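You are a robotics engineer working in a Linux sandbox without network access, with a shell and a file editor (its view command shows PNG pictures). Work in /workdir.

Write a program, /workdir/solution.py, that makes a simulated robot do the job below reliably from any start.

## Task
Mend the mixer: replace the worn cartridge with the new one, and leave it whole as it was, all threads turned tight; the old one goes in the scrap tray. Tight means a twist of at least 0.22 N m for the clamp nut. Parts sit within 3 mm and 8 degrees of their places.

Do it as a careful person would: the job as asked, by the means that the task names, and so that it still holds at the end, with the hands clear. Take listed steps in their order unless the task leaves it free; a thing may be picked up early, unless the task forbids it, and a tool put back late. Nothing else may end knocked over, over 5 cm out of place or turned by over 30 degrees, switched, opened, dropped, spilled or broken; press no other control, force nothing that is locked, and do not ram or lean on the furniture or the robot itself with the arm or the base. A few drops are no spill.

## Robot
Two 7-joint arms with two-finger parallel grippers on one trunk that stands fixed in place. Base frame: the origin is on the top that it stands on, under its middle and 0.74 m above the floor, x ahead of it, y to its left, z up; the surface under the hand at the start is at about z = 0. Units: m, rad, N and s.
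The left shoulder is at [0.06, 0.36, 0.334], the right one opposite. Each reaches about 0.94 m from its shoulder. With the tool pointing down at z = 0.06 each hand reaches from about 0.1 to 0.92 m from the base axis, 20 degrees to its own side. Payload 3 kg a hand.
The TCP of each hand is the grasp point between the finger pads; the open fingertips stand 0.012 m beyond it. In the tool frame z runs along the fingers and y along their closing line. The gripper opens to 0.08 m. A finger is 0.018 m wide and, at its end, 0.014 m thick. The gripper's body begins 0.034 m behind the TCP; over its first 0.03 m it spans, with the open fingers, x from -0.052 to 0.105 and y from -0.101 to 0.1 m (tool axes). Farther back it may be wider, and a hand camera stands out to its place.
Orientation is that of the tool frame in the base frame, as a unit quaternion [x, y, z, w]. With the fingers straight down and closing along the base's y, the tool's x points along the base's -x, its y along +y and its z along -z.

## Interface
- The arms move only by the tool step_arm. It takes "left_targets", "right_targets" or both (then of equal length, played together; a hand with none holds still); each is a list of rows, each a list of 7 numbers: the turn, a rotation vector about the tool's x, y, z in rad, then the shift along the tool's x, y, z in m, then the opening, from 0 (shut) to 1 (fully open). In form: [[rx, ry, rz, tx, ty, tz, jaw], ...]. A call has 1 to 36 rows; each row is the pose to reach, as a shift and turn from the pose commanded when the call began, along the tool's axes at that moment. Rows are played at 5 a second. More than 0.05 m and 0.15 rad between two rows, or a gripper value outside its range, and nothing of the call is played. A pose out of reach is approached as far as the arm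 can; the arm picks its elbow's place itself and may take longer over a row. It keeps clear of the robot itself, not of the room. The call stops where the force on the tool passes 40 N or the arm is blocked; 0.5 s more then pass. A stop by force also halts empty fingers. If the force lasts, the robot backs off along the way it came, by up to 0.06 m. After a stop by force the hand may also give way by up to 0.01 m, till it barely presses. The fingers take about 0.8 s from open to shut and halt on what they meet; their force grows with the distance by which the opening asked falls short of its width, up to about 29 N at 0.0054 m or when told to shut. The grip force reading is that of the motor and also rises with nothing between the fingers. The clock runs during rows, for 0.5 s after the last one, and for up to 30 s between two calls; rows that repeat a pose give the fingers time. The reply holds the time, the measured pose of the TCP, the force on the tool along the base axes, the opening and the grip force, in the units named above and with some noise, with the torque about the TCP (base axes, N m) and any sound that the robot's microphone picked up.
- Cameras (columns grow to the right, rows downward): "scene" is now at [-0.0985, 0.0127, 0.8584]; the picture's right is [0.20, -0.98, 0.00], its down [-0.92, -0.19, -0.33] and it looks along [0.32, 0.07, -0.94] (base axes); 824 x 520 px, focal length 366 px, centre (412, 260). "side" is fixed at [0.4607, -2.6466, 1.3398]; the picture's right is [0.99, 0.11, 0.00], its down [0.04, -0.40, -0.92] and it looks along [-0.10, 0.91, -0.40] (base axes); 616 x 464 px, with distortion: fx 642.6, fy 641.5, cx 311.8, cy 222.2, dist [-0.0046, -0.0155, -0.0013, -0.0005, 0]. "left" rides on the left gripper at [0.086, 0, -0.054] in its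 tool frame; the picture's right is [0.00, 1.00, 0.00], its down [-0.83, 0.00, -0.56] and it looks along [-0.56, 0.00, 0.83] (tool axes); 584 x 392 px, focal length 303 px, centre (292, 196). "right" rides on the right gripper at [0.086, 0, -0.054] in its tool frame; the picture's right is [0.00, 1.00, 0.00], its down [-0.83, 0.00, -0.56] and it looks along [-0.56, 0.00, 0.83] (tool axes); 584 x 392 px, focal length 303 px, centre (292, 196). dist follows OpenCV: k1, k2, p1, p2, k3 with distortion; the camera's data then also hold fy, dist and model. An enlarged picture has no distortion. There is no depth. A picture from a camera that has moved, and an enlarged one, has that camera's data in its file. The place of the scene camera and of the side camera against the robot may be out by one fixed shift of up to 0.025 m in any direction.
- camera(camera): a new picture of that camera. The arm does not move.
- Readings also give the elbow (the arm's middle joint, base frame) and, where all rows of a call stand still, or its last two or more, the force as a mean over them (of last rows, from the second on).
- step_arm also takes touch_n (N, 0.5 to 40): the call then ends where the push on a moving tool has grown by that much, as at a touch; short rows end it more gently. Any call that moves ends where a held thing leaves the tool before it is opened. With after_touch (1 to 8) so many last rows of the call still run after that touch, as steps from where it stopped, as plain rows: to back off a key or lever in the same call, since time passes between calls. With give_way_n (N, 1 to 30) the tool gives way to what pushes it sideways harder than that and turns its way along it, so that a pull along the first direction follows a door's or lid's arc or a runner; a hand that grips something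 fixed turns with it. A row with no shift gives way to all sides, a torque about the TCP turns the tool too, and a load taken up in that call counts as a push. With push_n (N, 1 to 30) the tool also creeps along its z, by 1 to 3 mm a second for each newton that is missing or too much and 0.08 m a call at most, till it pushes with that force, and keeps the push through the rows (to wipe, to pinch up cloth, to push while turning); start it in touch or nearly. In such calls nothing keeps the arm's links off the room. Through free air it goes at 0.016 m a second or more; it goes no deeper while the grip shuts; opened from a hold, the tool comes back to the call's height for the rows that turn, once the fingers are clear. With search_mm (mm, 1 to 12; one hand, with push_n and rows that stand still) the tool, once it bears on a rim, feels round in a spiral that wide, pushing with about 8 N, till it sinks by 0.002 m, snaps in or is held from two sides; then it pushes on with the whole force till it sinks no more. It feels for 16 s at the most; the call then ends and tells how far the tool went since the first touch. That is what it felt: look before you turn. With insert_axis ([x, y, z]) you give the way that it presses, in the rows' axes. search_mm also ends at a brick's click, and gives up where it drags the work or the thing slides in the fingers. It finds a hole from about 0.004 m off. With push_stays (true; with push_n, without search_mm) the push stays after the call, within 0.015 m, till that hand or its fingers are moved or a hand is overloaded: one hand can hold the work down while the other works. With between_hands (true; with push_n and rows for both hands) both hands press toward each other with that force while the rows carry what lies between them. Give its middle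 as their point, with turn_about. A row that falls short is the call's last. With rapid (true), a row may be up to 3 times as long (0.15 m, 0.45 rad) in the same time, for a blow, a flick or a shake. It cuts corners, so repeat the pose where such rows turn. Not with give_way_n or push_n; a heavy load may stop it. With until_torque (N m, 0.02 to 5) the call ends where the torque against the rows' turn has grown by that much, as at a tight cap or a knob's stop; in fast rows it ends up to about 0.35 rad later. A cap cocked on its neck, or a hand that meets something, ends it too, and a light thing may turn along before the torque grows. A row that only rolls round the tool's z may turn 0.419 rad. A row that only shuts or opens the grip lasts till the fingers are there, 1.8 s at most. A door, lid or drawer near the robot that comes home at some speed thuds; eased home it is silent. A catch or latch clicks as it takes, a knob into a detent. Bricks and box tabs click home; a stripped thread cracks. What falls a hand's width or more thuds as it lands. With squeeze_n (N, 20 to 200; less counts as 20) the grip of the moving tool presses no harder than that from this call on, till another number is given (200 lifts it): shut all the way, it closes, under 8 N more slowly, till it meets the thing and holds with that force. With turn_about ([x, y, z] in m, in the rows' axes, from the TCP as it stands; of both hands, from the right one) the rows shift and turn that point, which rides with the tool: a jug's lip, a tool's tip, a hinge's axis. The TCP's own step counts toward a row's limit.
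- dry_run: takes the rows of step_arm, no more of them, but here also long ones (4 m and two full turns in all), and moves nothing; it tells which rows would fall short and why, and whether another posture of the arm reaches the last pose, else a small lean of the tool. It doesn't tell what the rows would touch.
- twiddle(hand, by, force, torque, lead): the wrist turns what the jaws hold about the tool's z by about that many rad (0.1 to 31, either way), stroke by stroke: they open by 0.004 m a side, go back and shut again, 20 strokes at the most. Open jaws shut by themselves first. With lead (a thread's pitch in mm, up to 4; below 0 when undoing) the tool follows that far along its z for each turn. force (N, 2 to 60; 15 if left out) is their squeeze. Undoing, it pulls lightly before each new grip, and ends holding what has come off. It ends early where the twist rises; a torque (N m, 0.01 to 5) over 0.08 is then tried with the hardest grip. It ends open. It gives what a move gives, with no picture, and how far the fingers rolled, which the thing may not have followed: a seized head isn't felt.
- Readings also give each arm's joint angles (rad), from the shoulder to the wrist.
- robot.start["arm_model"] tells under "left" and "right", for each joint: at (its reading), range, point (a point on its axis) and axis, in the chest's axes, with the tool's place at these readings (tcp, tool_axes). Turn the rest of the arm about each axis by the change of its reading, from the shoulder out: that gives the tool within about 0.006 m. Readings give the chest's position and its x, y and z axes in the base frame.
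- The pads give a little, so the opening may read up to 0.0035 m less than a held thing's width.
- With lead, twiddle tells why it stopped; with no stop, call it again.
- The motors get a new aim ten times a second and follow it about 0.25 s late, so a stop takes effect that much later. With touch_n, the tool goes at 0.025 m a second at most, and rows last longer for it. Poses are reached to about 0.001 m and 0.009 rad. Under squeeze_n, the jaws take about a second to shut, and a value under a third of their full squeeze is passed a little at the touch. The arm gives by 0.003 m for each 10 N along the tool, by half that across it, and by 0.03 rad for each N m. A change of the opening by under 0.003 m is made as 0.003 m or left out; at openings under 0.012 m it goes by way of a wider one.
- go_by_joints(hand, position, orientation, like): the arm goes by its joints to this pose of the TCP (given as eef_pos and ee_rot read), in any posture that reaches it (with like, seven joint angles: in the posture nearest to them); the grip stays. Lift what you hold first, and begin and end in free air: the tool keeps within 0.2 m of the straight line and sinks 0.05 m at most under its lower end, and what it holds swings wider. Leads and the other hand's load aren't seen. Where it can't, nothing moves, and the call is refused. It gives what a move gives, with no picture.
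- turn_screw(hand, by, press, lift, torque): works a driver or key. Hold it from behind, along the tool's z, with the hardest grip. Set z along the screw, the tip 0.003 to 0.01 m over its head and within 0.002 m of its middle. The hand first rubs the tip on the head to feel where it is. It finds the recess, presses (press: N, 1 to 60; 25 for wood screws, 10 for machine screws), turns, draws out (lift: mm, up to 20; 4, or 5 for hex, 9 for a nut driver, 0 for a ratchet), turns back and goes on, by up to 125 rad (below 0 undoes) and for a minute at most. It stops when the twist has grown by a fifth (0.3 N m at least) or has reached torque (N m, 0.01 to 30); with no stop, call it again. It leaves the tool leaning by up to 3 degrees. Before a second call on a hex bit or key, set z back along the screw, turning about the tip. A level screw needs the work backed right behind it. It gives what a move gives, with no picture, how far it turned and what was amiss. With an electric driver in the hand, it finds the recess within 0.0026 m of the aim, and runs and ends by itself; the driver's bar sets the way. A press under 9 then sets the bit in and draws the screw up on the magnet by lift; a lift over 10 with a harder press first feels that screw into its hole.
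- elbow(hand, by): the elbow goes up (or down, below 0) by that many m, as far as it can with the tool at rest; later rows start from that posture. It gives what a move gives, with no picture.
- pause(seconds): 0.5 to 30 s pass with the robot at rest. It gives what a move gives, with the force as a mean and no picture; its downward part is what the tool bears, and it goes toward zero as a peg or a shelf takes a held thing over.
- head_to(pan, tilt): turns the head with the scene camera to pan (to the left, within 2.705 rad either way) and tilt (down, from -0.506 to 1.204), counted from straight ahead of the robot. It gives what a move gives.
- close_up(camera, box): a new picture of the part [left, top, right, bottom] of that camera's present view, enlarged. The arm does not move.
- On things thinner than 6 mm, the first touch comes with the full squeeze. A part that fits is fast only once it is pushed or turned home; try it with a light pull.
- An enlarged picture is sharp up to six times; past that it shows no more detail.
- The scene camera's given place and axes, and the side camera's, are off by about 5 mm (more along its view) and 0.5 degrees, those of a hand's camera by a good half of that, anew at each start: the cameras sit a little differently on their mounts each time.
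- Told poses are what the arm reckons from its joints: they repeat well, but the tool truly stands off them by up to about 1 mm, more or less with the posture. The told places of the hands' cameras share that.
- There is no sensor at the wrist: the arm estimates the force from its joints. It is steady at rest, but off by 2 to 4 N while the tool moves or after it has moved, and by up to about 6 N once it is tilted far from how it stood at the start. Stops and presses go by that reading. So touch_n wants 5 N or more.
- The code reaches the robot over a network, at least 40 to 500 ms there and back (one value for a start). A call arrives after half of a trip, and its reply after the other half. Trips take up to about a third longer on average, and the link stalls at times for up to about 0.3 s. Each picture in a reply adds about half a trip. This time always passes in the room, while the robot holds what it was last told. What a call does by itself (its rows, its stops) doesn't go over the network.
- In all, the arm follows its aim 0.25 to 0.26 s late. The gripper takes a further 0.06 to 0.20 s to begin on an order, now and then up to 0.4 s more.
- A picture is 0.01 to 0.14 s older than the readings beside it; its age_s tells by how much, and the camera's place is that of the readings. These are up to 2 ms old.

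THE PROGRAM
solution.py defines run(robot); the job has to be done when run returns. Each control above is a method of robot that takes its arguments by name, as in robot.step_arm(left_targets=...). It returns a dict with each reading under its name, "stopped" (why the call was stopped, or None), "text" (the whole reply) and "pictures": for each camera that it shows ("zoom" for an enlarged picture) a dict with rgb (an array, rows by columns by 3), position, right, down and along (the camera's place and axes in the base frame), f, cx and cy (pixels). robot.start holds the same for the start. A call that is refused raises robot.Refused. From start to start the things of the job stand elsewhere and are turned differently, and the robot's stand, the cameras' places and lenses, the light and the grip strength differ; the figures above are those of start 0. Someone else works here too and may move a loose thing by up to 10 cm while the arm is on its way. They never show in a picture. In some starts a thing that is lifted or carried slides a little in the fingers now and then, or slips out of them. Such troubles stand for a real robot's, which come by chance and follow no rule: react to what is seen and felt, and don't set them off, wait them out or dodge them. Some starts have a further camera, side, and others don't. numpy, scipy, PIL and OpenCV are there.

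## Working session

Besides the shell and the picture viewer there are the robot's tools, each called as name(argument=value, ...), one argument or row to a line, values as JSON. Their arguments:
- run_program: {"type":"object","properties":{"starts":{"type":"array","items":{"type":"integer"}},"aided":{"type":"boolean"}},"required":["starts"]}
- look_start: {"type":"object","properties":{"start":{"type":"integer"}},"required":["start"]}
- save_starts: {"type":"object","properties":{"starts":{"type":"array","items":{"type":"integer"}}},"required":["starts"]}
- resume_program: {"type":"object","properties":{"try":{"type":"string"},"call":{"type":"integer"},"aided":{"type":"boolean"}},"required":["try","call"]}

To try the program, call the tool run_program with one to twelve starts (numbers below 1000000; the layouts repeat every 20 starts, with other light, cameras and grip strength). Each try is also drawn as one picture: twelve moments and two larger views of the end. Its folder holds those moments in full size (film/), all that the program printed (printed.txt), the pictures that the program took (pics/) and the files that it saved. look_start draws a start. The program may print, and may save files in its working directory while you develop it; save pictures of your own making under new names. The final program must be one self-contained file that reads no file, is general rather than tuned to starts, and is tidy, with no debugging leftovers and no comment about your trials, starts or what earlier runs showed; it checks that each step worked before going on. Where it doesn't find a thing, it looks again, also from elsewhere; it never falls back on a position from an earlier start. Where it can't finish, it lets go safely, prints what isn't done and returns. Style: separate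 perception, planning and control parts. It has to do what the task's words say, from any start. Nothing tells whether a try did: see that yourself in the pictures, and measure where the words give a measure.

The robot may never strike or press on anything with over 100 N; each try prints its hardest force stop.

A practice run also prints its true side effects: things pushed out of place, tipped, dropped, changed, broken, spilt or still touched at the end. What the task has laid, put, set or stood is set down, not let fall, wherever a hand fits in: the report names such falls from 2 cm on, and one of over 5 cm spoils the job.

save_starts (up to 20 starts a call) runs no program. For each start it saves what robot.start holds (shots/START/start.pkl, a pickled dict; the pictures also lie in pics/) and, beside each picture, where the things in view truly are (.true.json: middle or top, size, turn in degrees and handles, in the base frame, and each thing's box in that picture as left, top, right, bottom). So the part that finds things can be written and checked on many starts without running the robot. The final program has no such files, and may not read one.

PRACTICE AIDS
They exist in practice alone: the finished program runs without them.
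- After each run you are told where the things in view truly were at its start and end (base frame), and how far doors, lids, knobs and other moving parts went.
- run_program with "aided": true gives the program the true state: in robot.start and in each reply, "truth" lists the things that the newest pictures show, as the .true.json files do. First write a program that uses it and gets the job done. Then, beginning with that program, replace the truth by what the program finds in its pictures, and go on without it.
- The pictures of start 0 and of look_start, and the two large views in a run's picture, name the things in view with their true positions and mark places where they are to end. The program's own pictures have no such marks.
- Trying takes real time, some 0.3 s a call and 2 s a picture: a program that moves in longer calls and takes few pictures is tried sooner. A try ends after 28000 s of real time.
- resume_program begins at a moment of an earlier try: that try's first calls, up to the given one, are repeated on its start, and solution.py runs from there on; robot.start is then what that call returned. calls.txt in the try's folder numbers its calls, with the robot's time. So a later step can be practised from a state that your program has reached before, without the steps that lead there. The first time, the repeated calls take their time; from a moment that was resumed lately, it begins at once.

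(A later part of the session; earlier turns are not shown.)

```bash
cd /workdir && wc -l src/* old/* dev/* && cat build.sh
```

```text
    23 src/10_head.py
   217 src/20_geometry.py
   134 src/25_things.py
   184 src/30_view.py
   111 src/35_search.py
    79 src/38_find.py
    92 old/a_head.py
   192 old/c_plan.py
   136 old/d_control.py
   143 dev/aided1.py
    41 dev/cal.pkl
   106 dev/cal2.pkl
   117 dev/cal3.pkl
    16 dev/col1.py
    22 dev/col2.py
   128 dev/collect.py
     7 dev/core.py
     5 dev/data.py
    30 dev/dims.py
     7 dev/draw.py
    20 dev/e1.py
    37 dev/lib0.py
    56 dev/lib1.py
    15 dev/meas0.py
    39 dev/meas1.py
    83 dev/meas2.py
    88 dev/meas3.py
    14 dev/mont.py
    24 dev/probe.py
    24 dev/t_part.py
    18 dev/t_scene.py
  2208 total
#!/bin/bash
cd /workdir
python3 - "$@" <<'P'
import sys,glob
fs=sorted(glob.glob('src/*.py'))+sys.argv[1:]
open('solution.py','w').write('\n\n\n'.join(open(f).read().strip('\n') for f in fs)+'\n')
P
python3 -c "import ast;ast.parse(open('solution.py').read())" && wc -l solution.py
```

```bash
cd /workdir && cat src/10_head.py src/20_geometry.py src/25_things.py
```

```text
"""Replace the worn cartridge of a basin mixer with the new one.

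The mixer is taken apart from the top (lever, cover sleeve, clamp nut, pressure
ring), the worn cartridge goes into the scrap tray, and the mixer is built up
again round the new cartridge in the order of its leaflet.

Lengths are in metres and angles in radians, in the robot's base frame.
"""
from dataclasses import dataclass, field
from functools import cached_property

import cv2
import numpy as np
from scipy import ndimage
from scipy.spatial.transform import Rotation


class Trouble(Exception):
    """A step did not work."""


class Slipped(Trouble):
    """The part has left the fingers."""
# =============================================================================
# Geometry: poses and the shapes of the things
# =============================================================================

UP = np.array([0.0, 0.0, 1.0])


def wrap(angle):
    return (angle + np.pi) % (2 * np.pi) - np.pi


def unit(angle):
    """Level unit vectors with these bearings."""
    return np.stack([np.cos(angle), np.sin(angle), np.zeros_like(angle)], -1)


def bearing(vector):
    return float(np.arctan2(vector[1], vector[0]))


def turn(vector):
    return Rotation.from_rotvec(vector).as_matrix()


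def turn_between(axes, other):
    """The rotation vector that takes the one set of axes to the other."""
    return Rotation.from_matrix(other @ axes.T).as_rotvec()


@dataclass(frozen=True)
class Pose:
    origin: np.ndarray
    axes: np.ndarray

    @staticmethod
    def level(origin, heading=0.0):
        return Pose(np.array(origin, float), turn(heading * UP))

    @property
    def heading(self):
        return bearing(self.axes[:, 0])

    @property
    def tilt(self):
        return float(np.arccos(np.clip(self.axes[2, 2], -1, 1)))

    def __matmul__(self, other):
        return Pose(self.outer(other.origin), self.axes @ other.axes)

    def inverse(self):
        return Pose(-self.origin @ self.axes, self.axes.T)

    def outer(self, points):
        return self.origin + np.asarray(points) @ self.axes.T

    def inner(self, points):
        return (np.asarray(points) - self.origin) @ self.axes

    def shifted(self, offset):
        return Pose(self.origin + offset, self.axes)

    def turned(self, vector, about=None):
        about = self.origin if about is None else about
        rotation = turn(vector)
        return Pose(about + rotation @ (self.origin - about), rotation @ self.axes)


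def crossing(starts, rays, low, high):
    """Where rays enter and leave a box, as shares of their length."""
    rays = np.where(np.abs(rays) < 1e-9, 1e-9, rays)
    first, second = (low - starts) / rays, (high - starts) / rays
    return (np.maximum(np.minimum(first, second).max(-1), 0.0),
            np.minimum(np.maximum(first, second).min(-1), 1.0))


def outside(beyond):
    """The signed distance to a box or a post, from how far points lie beyond each of its faces."""
    return np.linalg.norm(np.maximum(beyond, 0), axis=-1) + np.minimum(beyond.max(-1), 0)


def spread(low, high, spacing):
    """Evenly spaced values in the middles of the pieces between low and high."""
    count = max(1, int(np.linalg.norm(np.subtract(high, low)) / spacing))
    return low + np.multiply.outer((np.arange(count) + 0.5) / count, np.subtract(high, low))


def lattice(*axes):
    return np.stack(np.meshgrid(*axes, indexing="ij"), -1).reshape(-1, len(axes)).astype(float)


class Block:
    """A box, leaning about y if asked."""

    def __init__(self, low, high, lean=0.0):
        low, high = np.array(low, float), np.array(high, float)
        self.pose, self.half = Pose((low + high) / 2, turn([0, lean, 0])), (high - low) / 2

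    def edges(self, spacing):
        """Points on the edges and the edges' directions, one pair of arrays for each axis."""
        for along in np.flatnonzero(self.half > 0):
            points = lattice(*[spread(-half, half, spacing) if axis == along
                               else np.unique([-half, half])
                               for axis, half in enumerate(self.half)])
            yield self.pose.outer(points), np.tile(self.pose.axes[:, along], (len(points), 1))

    def faces(self, spacing):
        """Points on the faces and the faces' normals."""
        for across in range(3):
            for sign in (1, -1):
                points = lattice(*[[sign * half] if axis == across else spread(-half, half, spacing)
                                   for axis, half in enumerate(self.half)])
                yield (self.pose.outer(points),
                       np.tile(sign * self.pose.axes[:, across], (len(points), 1)))

    def hides(self, points, eye):
        local, core = self.pose.inner(points), np.maximum(self.half - 0.0002, 0)
        enter, leave = crossing(local, self.pose.inner(eye) - local, -core, core)
        return enter < leave

    def distance(self, points):
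        return outside(np.abs(self.pose.inner(points)) - self.half)


def stacked(pairs):
    return [np.vstack(column) for column in zip(*pairs)]


class Shape:
    """A body of revolution round z, with blocks on it and round marks on its level faces.

    profile: (radius, height) corners, anticlockwise. marks: (x, y, z, radius).
    tints: (height, colour) pairs, lowest first: the colour up to that height.
    """
    GRAIN = 0.0002

    def __init__(self, profile=(), blocks=(), marks=(), tints=((1.0, "chrome"),), spacing=0.002):
        self.profile = np.array(profile, float).reshape(-1, 2)
        self.sides = list(zip(self.profile, np.roll(self.profile, -1, 0)))
        self.blocks, self.tints, self.spacing = blocks, tints, spacing
        lines = [line for block in blocks for line in block.edges(spacing)]
        for *middle, radius in [(0, 0, z, r) for r, z in self.profile if r > 0] + list(marks):
            angles = spread(0.0, 2 * np.pi, min(spacing / radius, 0.6))
            lines.append((middle + radius * unit(angles), unit(angles + np.pi / 2)))
        self.points, self.tangents = stacked(lines)
        self.low, self.high = self.points.min(0), self.points.max(0)
        self.middle = (self.low + self.high) / 2

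    @cached_property
    def section(self):
        """The profile as a raster, and the (radius, height) of its first cell."""
        corner = np.array([0.0, self.profile[:, 1].min()]) - 2 * self.GRAIN
        cells = np.round((self.profile - corner) / self.GRAIN).astype(np.int32)
        cells[self.profile[:, 0] == 0, 0] = -1
        filled = cv2.fillPoly(np.zeros(cells.max(0)[::-1] + 3, np.uint8), [cells], 1)
        return cv2.erode(filled, np.ones((5, 5), np.uint8)).astype(bool), corner

    @cached_property
    def skin(self):
        """Points on the surface, their normals and their colours."""
        spacing = 2 * self.spacing
        faces = [face for block in self.blocks for face in block.faces(spacing)]
        for start, end in self.sides:
            length = np.linalg.norm(end - start)
            if length >= 0.003 and max(start[0], end[0]) > 0:
                inward, up = (end - start) / length
                for radius, height in spread(start, end, spacing):
                    out = unit(spread(0.0, 2 * np.pi, spacing / radius))
                    faces.append((radius * out + height * UP, up * out - inward * UP))
        points, normals = stacked(faces)
        tops, colours = zip(*self.tints)
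        return points, normals, np.array(colours)[np.searchsorted(tops, points[:, 2])]

    def contours(self, eye):
        """The lines along which the round sides turn away from the eye."""
        for (r0, z0), (r1, z1) in self.sides:
            if z1 - z0 < 0.004 or r0 == 0:
                continue
            cosine = (r0 + (r1 - r0) / (z1 - z0) * (eye[2] - z0)) / (np.hypot(*eye[:2]) + 1e-6)
            for sign in (1, -1) if abs(cosine) < 1 else ():
                out = unit(bearing(eye) + sign * np.arccos(cosine))
                start, end = r0 * out + z0 * UP, r1 * out + z1 * UP
                points = spread(start, end, self.spacing)
                yield points, np.tile((end - start) / np.linalg.norm(end - start), (len(points), 1))

    def outline(self, eye):
        """Points on the edges that show from the eye, and the edges' directions there."""
        points, tangents = stacked([(self.points, self.tangents), *self.contours(eye)])
        shown = ~self.hides(points, eye)
        return points[shown], tangents[shown]

    def hides(self, points, eye):
        """Which of these points the shape hides from the eye, all in its own frame."""
        hidden = np.zeros(len(points), bool)
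        for block in self.blocks:
            hidden |= block.hides(points, eye)
        if self.sides:
            (_, foot), (radius, top) = self.profile.min(0), self.profile.max(0)
            enter, leave = crossing(points, eye - points, np.array([-radius, -radius, foot]),
                                    np.array([radius, radius, top]))
            met = np.flatnonzero(enter < leave)
            shares = enter[met, None] + (leave - enter)[met, None] * np.linspace(0, 1, 28) ** 1.5
            steps = points[met, None] + shares[..., None] * (eye - points[met])[:, None]
            section, corner = self.section
            column = np.rint((np.hypot(steps[..., 0], steps[..., 1]) - corner[0]) / self.GRAIN)
            row = np.rint((steps[..., 2] - corner[1]) / self.GRAIN)
            hidden[met] |= section[row.astype(int),
                                   np.minimum(column.astype(int), section.shape[1] - 1)].any(1)
        return hidden

    def distance(self, points):
        """How far the points are from the shape, with its hollows taken as filled."""
        gaps = [block.distance(points) for block in self.blocks]
        radii = np.hypot(points[:, 0], points[:, 1])
        gaps += [outside(np.stack([radii - max(r0, r1),
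                                   np.abs(points[:, 2] - (z0 + z1) / 2) - (z1 - z0) / 2], -1))
                 for (r0, z0), (r1, z1) in self.sides if z1 > z0]
        return np.min(gaps, 0)
@dataclass(frozen=True)
class Part:
    """A part of the mixer. Heights count from its foot; its x points along its handle or tab."""
    title: str
    shape: Shape
    seat: float          # height of its foot in the whole mixer
    entry: float         # height of its foot where it meets what it is fitted over
    grip: float          # where the TCP holds it
    width: float         # how wide it is there
    keyed: bool = False  # its x must point along the spout

    @property
    def radius(self):
        return self.shape.profile[:, 0].max()

    @property
    def height(self):
        return self.shape.high[2]

    def lowest(self, pose):
        return pose.outer(self.shape.points)[:, 2].min()


def cartridge(body, stem):
    return Shape([(0, 0), (0.0175, 0), (0.0175, 0.0315), (0.012, 0.0315), (0.012, 0.052),
                  (0.0105, 0.054), (0, 0.054)], [STEM, TAB],
                 tints=((0.032, body), (0.0545, "pale"), (1.0, stem)), spacing=0.0015)


STEM = Block((-0.0045, -0.0045, 0.054), (0.0045, 0.0045, 0.0705))
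TAB = Block((0.0165, -0.0026, 0.0265), (0.0207, 0.0026, 0.0315))
HANDLE = Block((0.018, -0.0098, 0.021), (0.0825, 0.0098, 0.0262), lean=-0.133)
PARTS = {
    "lever": Part("lever", Shape(
        [(0, 0), (0.0235, 0), (0.0235, 0.0238), (0.0198, 0.027), (0, 0.027)], [HANDLE],
        [(0.008, side * 0.005, 0.0271, 0.0024) for side in (1, -1)]),
        0.123, 0.140, 0.016, 0.048, keyed=True),
    "sleeve": Part("cover sleeve", Shape(
        [(0.0254, 0), (0.027, 0), (0.027, 0.03), (0.025, 0.032), (0.014, 0.032), (0.014, 0.029),
         (0.0254, 0.029)]), 0.088, 0.116, 0.018, 0.054),
    "nut": Part("clamp nut", Shape(
        [(0.0213, 0), (0.0238, 0), (0.0238, 0.0218), (0.013, 0.022), (0.013, 0.019),
         (0.0213, 0.019)], tints=((1.0, "brass"),)), 0.092, 0.111, 0.014, 0.048),
    "ring": Part("pressure ring", Shape(
        [(0.0129, 0), (0.0185, 0), (0.0185, 0.01), (0.0129, 0.01)], tints=((1.0, "black"),),
        spacing=0.0015), 0.100, 0.123, 0.0145, 0.037),
    "old": Part("worn cartridge", cartridge("brass", "brass"), 0.068, 0.100, 0.049, 0.024),
    "new": Part("new cartridge", cartridge("blue", "grey"), 0.068, 0.100, 0.049, 0.024, keyed=True),
}

STACK = ("ring", "nut", "sleeve", "lever")   # what sits over the cartridge, lowest first

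PLATE_TOP, TRAY_FLOOR, TRAY_RIM = 0.010, 0.004, 0.028
SCREWS = [(x, y, 0.0112, 0.0045) for x in (-0.038, 0.05) for y in (-0.058, 0.058)]
PLATE_FACE = Block((-0.0502, -0.0702, 0.0085), (0.0625, 0.0702, 0.0085))
SPOUT = Block((0.02, -0.0154, 0.0546), (0.0972, 0.0154, 0.0652), lean=-0.149)
PLATE = Shape(blocks=[PLATE_FACE], marks=SCREWS, tints=((1.0, "pale"),), spacing=0.003)
BODY = Shape([(0, 0.01), (0.0267, 0.01), (0.0267, 0.088), (0.0208, 0.088), (0.0208, 0.1),
              (0.0178, 0.1), (0.0178, 0.068), (0, 0.068)], [SPOUT],
             tints=((0.0885, "chrome"), (1.0, "brass")))
WHOLE_MIXER = Shape(
    [(0, 0.01), (0.0267, 0.01), (0.027, 0.118), (0.0235, 0.12), (0.0235, 0.1468), (0.0198, 0.15),
     (0, 0.15)],
    [PLATE_FACE, SPOUT, Block((0.018, -0.0098, 0.144), (0.0825, 0.0098, 0.1492), lean=-0.133)],
    SCREWS, tints=((0.009, "pale"), (1.0, "chrome")), spacing=0.004)
TRAY = Shape(blocks=[Block((-0.055, -0.05, 0), (0.055, 0.05, TRAY_FLOOR))]
             + [Block((x, -0.05, 0), (x + 0.003, 0.05, TRAY_RIM)) for x in (-0.055, 0.052)]
             + [Block((-0.055, y, 0), (0.055, y + 0.003, TRAY_RIM)) for y in (-0.05, 0.047)],
             tints=((1.0, "red"),), spacing=0.006)
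LEAFLET = Shape(blocks=[Block((-0.08, -0.21, 0.1335), (0.22, 0.21, 0.1335), lean=-1.083)],
                tints=((1.0, "pale"),), spacing=0.012)

# What stands in the hands' way, where that is more than what the pictures show of it
PLATE_BULK = Shape(blocks=[Block((-0.051, -0.071, 0), (0.063, 0.071, PLATE_TOP))], spacing=0.05)
LEAFLET_BULK = Shape(blocks=[Block((-0.08, -0.21, 0.126), (0.225, 0.21, 0.137), lean=-1.083),
                             Block((0, -0.21, 0), (0.193, 0.21, 0.01))], spacing=0.05)
STRANGER = Shape([(0, 0), (0.035, 0), (0.035, 0.072), (0, 0.072)], spacing=0.02)
MAST = Shape([(0, 0), (0.05, 0), (0.05, 0.9), (0, 0.9)], spacing=0.02)
ARM_COLUMN = Shape([(0, 0), (0.095, 0), (0.095, 0.22), (0.13, 0.22), (0.13, 0.45), (0, 0.45)],
                   spacing=0.02)
SHOULDERS = {"left": np.array([0.06, 0.36, 0.0]), "right": np.array([0.06, -0.36, 0.0])}
TRUNK = [(MAST, Pose.level([0, 0, 0]))] + [(ARM_COLUMN, Pose.level(at)) for at in SHOULDERS.values()]


def fingers(opening):
    """The two fingers in the tool frame."""
    gap, blocks = opening / 2, []
    for inner, outer, half, top, tip in ((0.0, 0.015, 0.0095, -0.012, 0.012),
                                         (0.005, 0.028, 0.011, -0.034, -0.012)):
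        blocks += [Block((-half, gap + inner, top), (half, gap + outer, tip)),
                   Block((-half, -gap - outer, top), (half, -gap - inner, tip))]
    return Shape(blocks=blocks, spacing=0.006)


@dataclass
class World:
    """What is known about the bench."""
    mixer: Pose = None                             # on its axis at bench level, x along the spout
    tray: Pose = None
    leaflet: Pose = None                           # middle of its foot edge, x pointing into it
    fitted: list = field(default_factory=list)     # parts on their seats, lowest first
    loose: dict = field(default_factory=dict)      # the poses of the other parts, where known
    strangers: list = field(default_factory=list)  # places found taken by something not yet named
    bare: np.ndarray = None                        # map of the distance from what is not bare bench

    def seat(self, name):
        return self.mixer.shifted(PARTS[name].seat * UP)

    def parts(self, but):
        poses = {**{name: self.seat(name) for name in self.fitted}, **self.loose}
        return [(PARTS[name].shape, pose) for name, pose in poses.items() if name not in but]

    def sights(self, *but):
        """The (shape, pose) pairs that show in pictures."""
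        fixtures = {"plate": (PLATE, self.mixer), "body": (BODY, self.mixer),
                    "tray": (TRAY, self.tray), "leaflet": (LEAFLET, self.leaflet)}
        return self.parts(but) + [thing for name, thing in fixtures.items()
                                  if name not in but and thing[1] is not None]

    def obstacles(self, *but):
        """The (shape, pose) pairs that a hand has to keep clear of."""
        fixtures = [(PLATE_BULK, self.mixer), (BODY, self.mixer), (TRAY, self.tray),
                    (LEAFLET_BULK, self.leaflet)]
        return (self.parts(but) + [thing for thing in fixtures if thing[1] is not None] + TRUNK
                + [(STRANGER, Pose.level(place)) for place in self.strangers])

    def floor(self, point):
        """The height of what lies under this point."""
        for shape, pose, height in ((PLATE_BULK, self.mixer, PLATE_TOP), (TRAY, self.tray, TRAY_FLOOR)):
            if pose is not None:
                local = pose.inner(point)[:2]
                if (local > shape.low[:2]).all() and (local < shape.high[:2]).all():
                    return height
        return 0.0
```

```bash
cd /workdir && cat src/30_view.py src/35_search.py src/38_find.py
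```

```text
# =============================================================================
# Perception: pictures, and fitting a shape's edges to them
# =============================================================================

def sample(image, pixels):
    """The image's values at these pixels; zero outside it."""
    flat = np.asarray(pixels, np.float32).reshape(-1, 2)
    padded = np.pad(flat, ((0, -len(flat) % 512 or 512), (0, 0))).reshape(-1, 512, 2)
    values = cv2.remap(image, padded, None, cv2.INTER_LINEAR, borderMode=cv2.BORDER_CONSTANT)
    return values.reshape(-1, *image.shape[2:])[:len(flat)].reshape(*pixels.shape[:-1],
                                                                    *image.shape[2:])


def ramp(values, none, full):
    return np.clip((values - none) / (full - none), 0, 1)


class View:
    """A picture and its pinhole camera. mount: how the camera truly sits against its told pose."""

    def __init__(self, picture, mount=None):
        self.rgb = np.ascontiguousarray(picture["rgb"], np.uint8)
        axes = Rotation.from_matrix(np.transpose([picture[k] for k in ("right", "down", "along")]))
        self.told = Pose(np.array(picture["position"], float), axes.as_matrix())
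        self.camera = self.told if mount is None else self.told @ mount
        self.focal = picture["f"]
        self.centre = np.array([picture["cx"], picture["cy"]]) - 0.5
        self.size = np.array(self.rgb.shape[1::-1])
        self.smeared = {}

    def project(self, points):
        local = self.camera.inner(points)
        return self.centre + self.focal * local[..., :2] / np.maximum(local[..., 2:], 1e-3)

    def on_level(self, pixels, height):
        """The points at this height that the pixels show."""
        slopes = (np.asarray(pixels, float) - self.centre) / self.focal
        rays = np.concatenate([slopes, np.ones_like(slopes[..., :1])], -1) @ self.camera.axes.T
        drop = np.minimum(rays[..., 2:], -1e-3)
        return self.camera.origin + rays * (height - self.camera.origin[2]) / drop

    def frames(self, pixels, margin=2):
        return ((pixels >= margin) & (pixels < self.size - 1 - margin)).all(-1)

    def scale(self, point):
        """Pixels to the metre at this point."""
        return self.focal / max(self.camera.inner(point)[2], 0.01)

    @cached_property
    def edges(self):
        """For each pixel the strength of its edge, as a vector at twice the normal's angle."""
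        lab = cv2.cvtColor(self.rgb.astype(np.float32) / 255, cv2.COLOR_RGB2Lab)
        lab = cv2.GaussianBlur(lab, (0, 0), 0.9)
        across, down = (cv2.Scharr(lab, cv2.CV_32F, *d) / 32 for d in ((1, 0), (0, 1)))
        tensor = np.dstack([(across ** 2 - down ** 2).sum(2), 2 * (across * down).sum(2)])
        return tensor / (np.linalg.norm(tensor, axis=2, keepdims=True) ** 0.5 + 1e-6)

    @cached_property
    def faint(self):
        """The edge strength that counts half, going by the picture's grain."""
        return 0.5 + 2.5 * float(np.percentile(np.linalg.norm(self.edges, axis=2), 30))

    def soft_edges(self, blur):
        """The edges' directions, smeared over so many pixels, with lengths up to one."""
        blur = round(max(blur, 0.5), 1)
        if blur not in self.smeared:
            strength = np.linalg.norm(self.edges, axis=2, keepdims=True)
            soft = cv2.GaussianBlur(self.edges * strength / (strength ** 2 + 4 * self.faint ** 2),
                                    (0, 0), blur) * max(1.0, 0.7 * blur)
            self.smeared[blur] = soft / np.maximum(np.linalg.norm(soft, axis=2, keepdims=True), 1)
        return self.smeared[blur]

    @cached_property
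    def colours(self):
        """For each colour, how much each pixel has it. The blue bench top is the standard."""
        logs = np.log(cv2.GaussianBlur(self.rgb.astype(np.float32), (0, 0), 0.8) + 12)
        tones = logs @ np.float32([[1, -0.5, 1 / 3], [0, 1, 1 / 3], [-1, -0.5, 1 / 3]])
        bluish = (tones[..., 0] < -0.06) & (tones[..., 0] > -0.55) & (tones[..., 2] > 3.7)
        bench = np.median(tones[bluish], 0) if bluish.mean() > 0.02 else np.float32([-0.3, 0, 4.6])
        warmth, green, light = np.moveaxis(tones - bench, 2, 0)
        grey = ramp(warmth, 0.1, 0.22) * ramp(warmth, 1.15, 0.85)
        return {"bench": ramp(warmth, -0.45, -0.3) * ramp(warmth, 0.22, 0.1) * ramp(light, -1.4, -1),
                "blue": ramp(warmth, -0.25, -0.45),
                "brass": ramp(warmth, 0.6, 0.95) * ramp(green, -0.2, -0.05),
                "red": ramp(warmth, 0.6, 0.95) * ramp(green, -0.1, -0.25),
                "black": ramp(light, -0.5, -0.9) * ramp(warmth, -0.15, 0.05) * ramp(warmth, 1, 0.75),
                "pale": grey * ramp(light, -0.3, 0.1), "grey": grey, "chrome": grey}

    def skin(self, shape, pose, others=()):
        """The shape's surface points that show in the picture, by colour. Chrome counts only
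        where it mirrors what is overhead."""
        points, normals, colours = shape.skin
        placed, normals = pose.outer(points), normals @ pose.axes.T
        rays = placed - self.camera.origin
        rays /= np.linalg.norm(rays, axis=1, keepdims=True)
        facing = -(rays * normals).sum(1)
        mirrored = rays[:, 2] + 2 * facing * normals[:, 2]
        shown = np.flatnonzero((facing > 0.25) & ((colours != "chrome") | (mirrored > 0.2))
                               & self.frames(self.project(placed)))
        shown = shown[~self.hidden(placed[shown], [(shape, pose), *others])]
        return {colour: placed[shown[colours[shown] == colour]] for colour in set(colours[shown])}

    def outline(self, shape, pose, others=()):
        """The shape's edge points that show in the picture, in its own frame, with their pixels
        and normals there. others: (shape, pose) pairs that may be in the way."""
        points, tangents = shape.outline(pose.inner(self.camera.origin))
        placed = pose.outer(points)
        pixels = self.project(placed)
        runs = self.project(pose.outer(points + 1e-4 * tangents)) - pixels
        lengths = np.linalg.norm(runs, axis=1)
        shown = self.frames(pixels) & (lengths > 2e-5 * self.scale(pose.origin))
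        shown &= ~self.hidden(placed, others)
        normals = runs[shown] @ [[0, 1], [-1, 0]] / lengths[shown, None]
        return points[shown], pixels[shown], normals

    def hidden(self, points, others):
        hidden = np.zeros(len(points), bool)
        for shape, pose in others:
            hidden |= shape.hides(pose.inner(points), pose.inner(self.camera.origin))
        return hidden

    def match(self, pixels, normals, span):
        """How far along each normal the likeliest edge lies, and how sure that is (0 to 1)."""
        offsets = np.arange(-np.ceil(span) - 1, np.ceil(span) + 1.1, 0.5)
        probes = pixels[:, None] + offsets[:, None] * normals[:, None]
        along = 0.7 * (normals @ [[0, -1], [1, 0]])[:, None]
        edges = sum(sample(self.edges, probes + k * along) for k in (-2, 0, 2)) / 3
        strength = np.einsum("nsk,nk->ns", edges, doubled(normals))
        square = np.maximum(strength, 0) / (np.linalg.norm(edges, axis=2) + 1e-6)
        before, peak, after = strength[:, :-2], strength[:, 1:-1], strength[:, 2:]
        sure = np.maximum(peak, 0) ** 2
        sure = sure / (sure + self.faint ** 2) * square[:, 1:-1] ** 4
        sure *= (peak >= before) & (peak > after)
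        best = (sure * np.exp(-(offsets[1:-1] / span) ** 2)).argmax(1)
        rows = np.arange(len(pixels))
        before, peak, after = before[rows, best], peak[rows, best], after[rows, best]
        between = 0.25 * (after - before) / np.maximum(2 * peak - before - after, 1e-6)
        return offsets[1:-1][best] + np.clip(between, -0.5, 0.5), sure[rows, best]


def doubled(normals):
    return np.stack([normals[:, 0] ** 2 - normals[:, 1] ** 2,
                     2 * normals[:, 0] * normals[:, 1]], 1)


def fit_edges(sightings, doubt, spans=(5, 3, 2, 1.5), others=(), start=None):
    """The numbers that lay shapes on their edges in the pictures.

    sightings: (view, shape, pose_of) triples, pose_of giving the shape's pose for the numbers.
    doubt: how far each number is expected to be from zero. spans: pixels searched in each round.
    """
    doubt = np.asarray(doubt, float)
    numbers = np.zeros(len(doubt)) if start is None else np.array(start, float)
    for span in spans:
        slopes, misses, weights = [], [], []
        for view, shape, pose_of in sightings:
            points, pixels, normals = view.outline(shape, pose_of(numbers), others)
            if len(points):
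                miss, sure = view.match(pixels, normals, span)
                moved = [view.project(pose_of(numbers + 1e-3 * step).outer(points)) - pixels
                         for step in np.diag(doubt)]
                slopes.append(1e3 * np.einsum("knd,nd->nk", moved, normals))
                misses.append(miss)
                weights.append(sure)
        if not slopes:
            break
        slopes, misses, weights = np.vstack(slopes), np.hstack(misses), np.hstack(weights)
        step = np.zeros(len(doubt))
        for _ in range(5):
            trust = 0.2 * weights / (1 + ((misses - slopes @ step) / (0.4 * span)) ** 2) ** 2
            step = np.linalg.solve((slopes.T * trust) @ slopes + np.eye(len(doubt)),
                                   slopes.T @ (trust * misses) - numbers / doubt)
        numbers = numbers + step * doubt
    return numbers


def edge_support(view, shape, pose, others=()):
    """The share of the shape's edges in view that the picture bears out, and their count."""
    _, pixels, normals = view.outline(shape, pose, others)
    if not len(pixels):
        return 0.0, 0
    slack = max(1.0, 0.0003 * view.scale(pose.origin))
    miss, sure = view.match(pixels, normals, 1.5 * slack)
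    return float(np.mean(sure * np.exp(-0.5 * (miss / slack) ** 2))), len(pixels)
def colour_support(view, shape, pose, others=(), offsets=np.zeros((1, 3))):
    """For each offset of the shape, how well the picture has its colours (0 to 1)."""
    patches = view.skin(shape, pose, others)
    shares = [sample(view.colours[colour], view.project(thinned(points, 40) + offsets[:, None]))
              .mean(1) for colour, points in patches.items()]
    weights = [np.sqrt(len(points)) for points in patches.values()]
    return np.average(shares, 0, weights) if shares else np.full(len(offsets), 0.5)


def thinned(rows, most):
    return rows[::max(1, len(rows) // most)]


@dataclass
class Sighting:
    pose: Pose
    edges: float    # how well the picture bears out its edges, 0 to 1
    colour: float   # and its colours
    shown: float    # the share of its outline that is in the picture and not hidden

    @property
    def merit(self):
        return self.edges * min(1.0, 0.15 + 1.1 * self.colour) * min(1.0, 0.2 + 1.3 * self.shown)


def rate(view, shape, pose, others=()):
    edges, count = edge_support(view, shape, pose, others)
    whole = len(shape.outline(pose.inner(view.camera.origin))[0])
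    return Sighting(pose, edges, float(colour_support(view, shape, pose, others)[0]),
                    count / max(whole, 1))


def sweep(view, shape, pose, plane, reach, step, others=()):
    """Slide the shape over a plane (two axes, as columns). Gives the best score and pose."""
    points, _, normals = view.outline(shape, pose, others)
    if len(points) < 12:
        return -1.0, pose
    steps = np.arange(-round(reach / step), round(reach / step) + 1) * step
    offsets = lattice(steps, steps) @ plane.T
    pixels = view.project(pose.outer(thinned(points, 130)) + offsets[:, None])
    edges = sample(view.soft_edges(0.6 * step * view.scale(pose.origin)), pixels)
    scores = (edges * doubled(thinned(normals, 130))).sum(2).mean(1)
    scores += 0.5 * colour_support(view, shape, pose, others, offsets)
    return scores.max(), pose.shifted(offsets[scores.argmax()])


def settle(views, shape, pose, doubt, frame=np.eye(3), others=(), slack=0.001):
    """Move the shape onto its edges. doubt: of its shift along the frame's axes and its turn
    about them."""
    middle = pose.outer(shape.middle)

    def moved(numbers):
        return pose.turned(frame @ numbers[3:], middle).shifted(frame @ numbers[:3])

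    first = max(2.5, slack * views[0].scale(middle))
    return moved(fit_edges([(view, shape, moved) for view in views], doubt,
                           np.geomspace(first, 1.5, 4), others))


def search(view, shape, guesses, reach, doubt, frame=np.eye(3), others=(), step=0.003, swing=0.0):
    """The best sightings of a shape near the guessed poses, best first. It is slid along the
    frame's first two axes by up to reach, and swung a little about the third."""
    plane = frame[:, :2]
    rough = sorted((sweep(view, shape, guess, plane, reach, step, others) for guess in guesses),
                   key=lambda found: -found[0])
    sightings = []
    for _, pose in rough[:6]:
        swung = [pose.turned(angle * frame[:, 2], pose.outer(shape.middle))
                 for angle in np.unique(swing * np.linspace(-1, 1, 5))]
        _, pose = max((sweep(view, shape, start, plane, 1.4 * step, step / 3, others)
                       for start in swung), key=lambda found: found[0])
        pose = settle([view], shape, pose, doubt, frame, others, step / 3)
        sightings.append(rate(view, shape, pose, others))
    return sorted(sightings, key=lambda sighting: -sighting.merit)


MAP_CELL = 0.004
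MAP_X, MAP_Y = np.arange(-0.2, 0.9, MAP_CELL), np.arange(-0.8, 0.8, MAP_CELL)


def top_map(view, image, height=0.0):
    """An image of the view as it lies on a level plane, by x and y."""
    pixels = view.project(lattice(MAP_X, MAP_Y, [height]))
    return sample(np.float32(image), pixels).reshape(len(MAP_X), len(MAP_Y))


def cover(view, things, margin=2):
    """The pixels that these (shape, pose) pairs take up."""
    mask = np.zeros(view.rgb.shape[:2], np.uint8)
    for shape, pose in things:
        clouds = [np.vstack([points for points, _ in block.edges(0.02)]) for block in shape.blocks]
        clouds += [np.vstack([radius * unit(spread(0.0, 2 * np.pi, 0.4)) + height * UP
                              for radius, height in side]) for side in shape.sides]
        for cloud in clouds:
            placed = pose.outer(cloud)
            pixels = view.project(placed[view.camera.inner(placed)[:, 2] > 0.02])
            if len(pixels) > 2:
                cv2.fillConvexPoly(mask, cv2.convexHull(np.rint(pixels).astype(np.int32)), 1)
    return cv2.dilate(mask, np.ones((2 * margin + 1,) * 2, np.uint8)).astype(bool)


def blobs(view, image, height, radius, count):
    """Places at this height where the image has a patch of about this radius, best first."""
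    patches = top_map(view, image, height)
    size = radius / MAP_CELL
    score = (cv2.GaussianBlur(patches, (0, 0), 0.6 * size)
             - 0.9 * cv2.GaussianBlur(patches, (0, 0), 1.8 * size))
    rows, columns = np.nonzero((score == ndimage.maximum_filter(score, int(2 * size)))
                               & (score > 0.04))
    order = np.argsort(-score[rows, columns])[:count]
    return [np.array([MAP_X[rows[i]], MAP_Y[columns[i]], 0.0]) for i in order]
# How far a thing's shift and turn may be from a guess: standing level, and lying anyhow
LEVEL = np.array([0.004, 0.004, 0.0004, 0.005, 0.005, 0.15])
ANYHOW = np.array([0.004, 0.004, 0.004, 0.2, 0.2, 0.2])
CLUES = {"lever": "grey", "sleeve": "grey", "nut": "brass", "ring": "black", "old": "brass",
         "new": "blue"}


def headings(count, span=2 * np.pi):
    return np.arange(count) * span / count


def best_of(sightings, least):
    """The pose of the first sighting, if it has this merit."""
    return sightings[0].pose if sightings and sightings[0].merit >= least else None


def find_mixer(view):
    """The whole mixer anywhere on the bench. Its height is left free, for a camera that is off."""
    guesses = [Pose.level([x, y, 0], heading) for x in (0.15, 0.3, 0.45)
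               for y in (-0.3, -0.15, 0.0, 0.15, 0.3) for heading in headings(24)]
    return best_of(search(view, WHOLE_MIXER, guesses, 0.08, LEVEL * [2, 2, 25, 1, 1, 1],
                          step=0.008, swing=0.13), 0.38)


def find_tray(view, others):
    guesses = [Pose.level(spot, heading) for heading in headings(12, np.pi)
               for spot in blobs(view, view.colours["red"], 0.015, 0.05, 2)]
    return best_of(search(view, TRAY, guesses, 0.04, LEVEL, others=others, step=0.005,
                          swing=0.13), 0.25)


def find_leaflet(view, others):
    """The leaflet that leans at the back of the bench and faces the robot."""
    guesses = [Pose.level([x, y, 0], heading) for x in (0.35, 0.55) for y in (-0.2, 0.0, 0.2)
               for heading in np.linspace(-0.6, 0.6, 11)]
    return best_of(search(view, LEAFLET, guesses, 0.11, LEVEL * [2, 2, 10, 4, 4, 1], others=others,
                          step=0.014, swing=0.06), 0.4)


def attitudes(name):
    """The ways in which a part can come to rest, as (axes, count of headings that differ)."""
    upright, lying, inverted = (turn([0, angle, 0]) for angle in (0, np.pi / 2, np.pi))
    if name == "lever":
        return [(upright, 24), (turn([np.pi, 0, 0]) @ turn([0, 0.06, 0]), 24),
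                (turn([0, 0.17, 0]) @ turn([np.pi / 2, 0, 0]), 24),
                (turn([0, 0.17, 0]) @ turn([-np.pi / 2, 0, 0]), 24)]
    if name in ("old", "new"):
        return [(upright, 3), (lying, 24)]
    if name == "ring":
        return [(upright, 1), (lying, 11)]
    return [(upright, 1), (inverted, 1), (lying, 24)]


def resting_poses(name, spot, floor):
    """The poses of a part that rests on this floor with its middle over the spot."""
    part = PARTS[name]
    for axes, count in attitudes(name):
        for heading in headings(count):
            pose = Pose(np.zeros(3), turn(heading * UP) @ axes)
            middle = pose.outer(part.shape.middle)
            yield pose.shifted([spot[0] - middle[0], spot[1] - middle[1], floor - part.lowest(pose)])


def find_at(view, world, name, spot, others, reach=0.02):
    """Sightings of a part that rests near a spot in whatever way."""
    floors = {world.floor(spot + 0.02 * unit(angle)) for angle in headings(6)}
    guesses = [pose for floor in floors for pose in resting_poses(name, spot, floor)]
    return search(view, PARTS[name].shape, guesses, reach, LEVEL * [1, 1, 2, 6, 6, 1],
                  others=others, swing=0.13)


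def find_anywhere(view, world, name, others):
    """The best sighting of a part at each place that has its colour and is not accounted for."""
    part = PARTS[name]
    clue = view.colours[CLUES[name]] * ~cover(view, others)
    spots = blobs(view, clue, 0.015, part.radius, 8)
    found = [find_at(view, world, name, spot, others, 0.04 if name == "lever" else 0.025)
             for spot in spots]
    return sorted((sightings[0] for sightings in found), key=lambda sighting: -sighting.merit)
```

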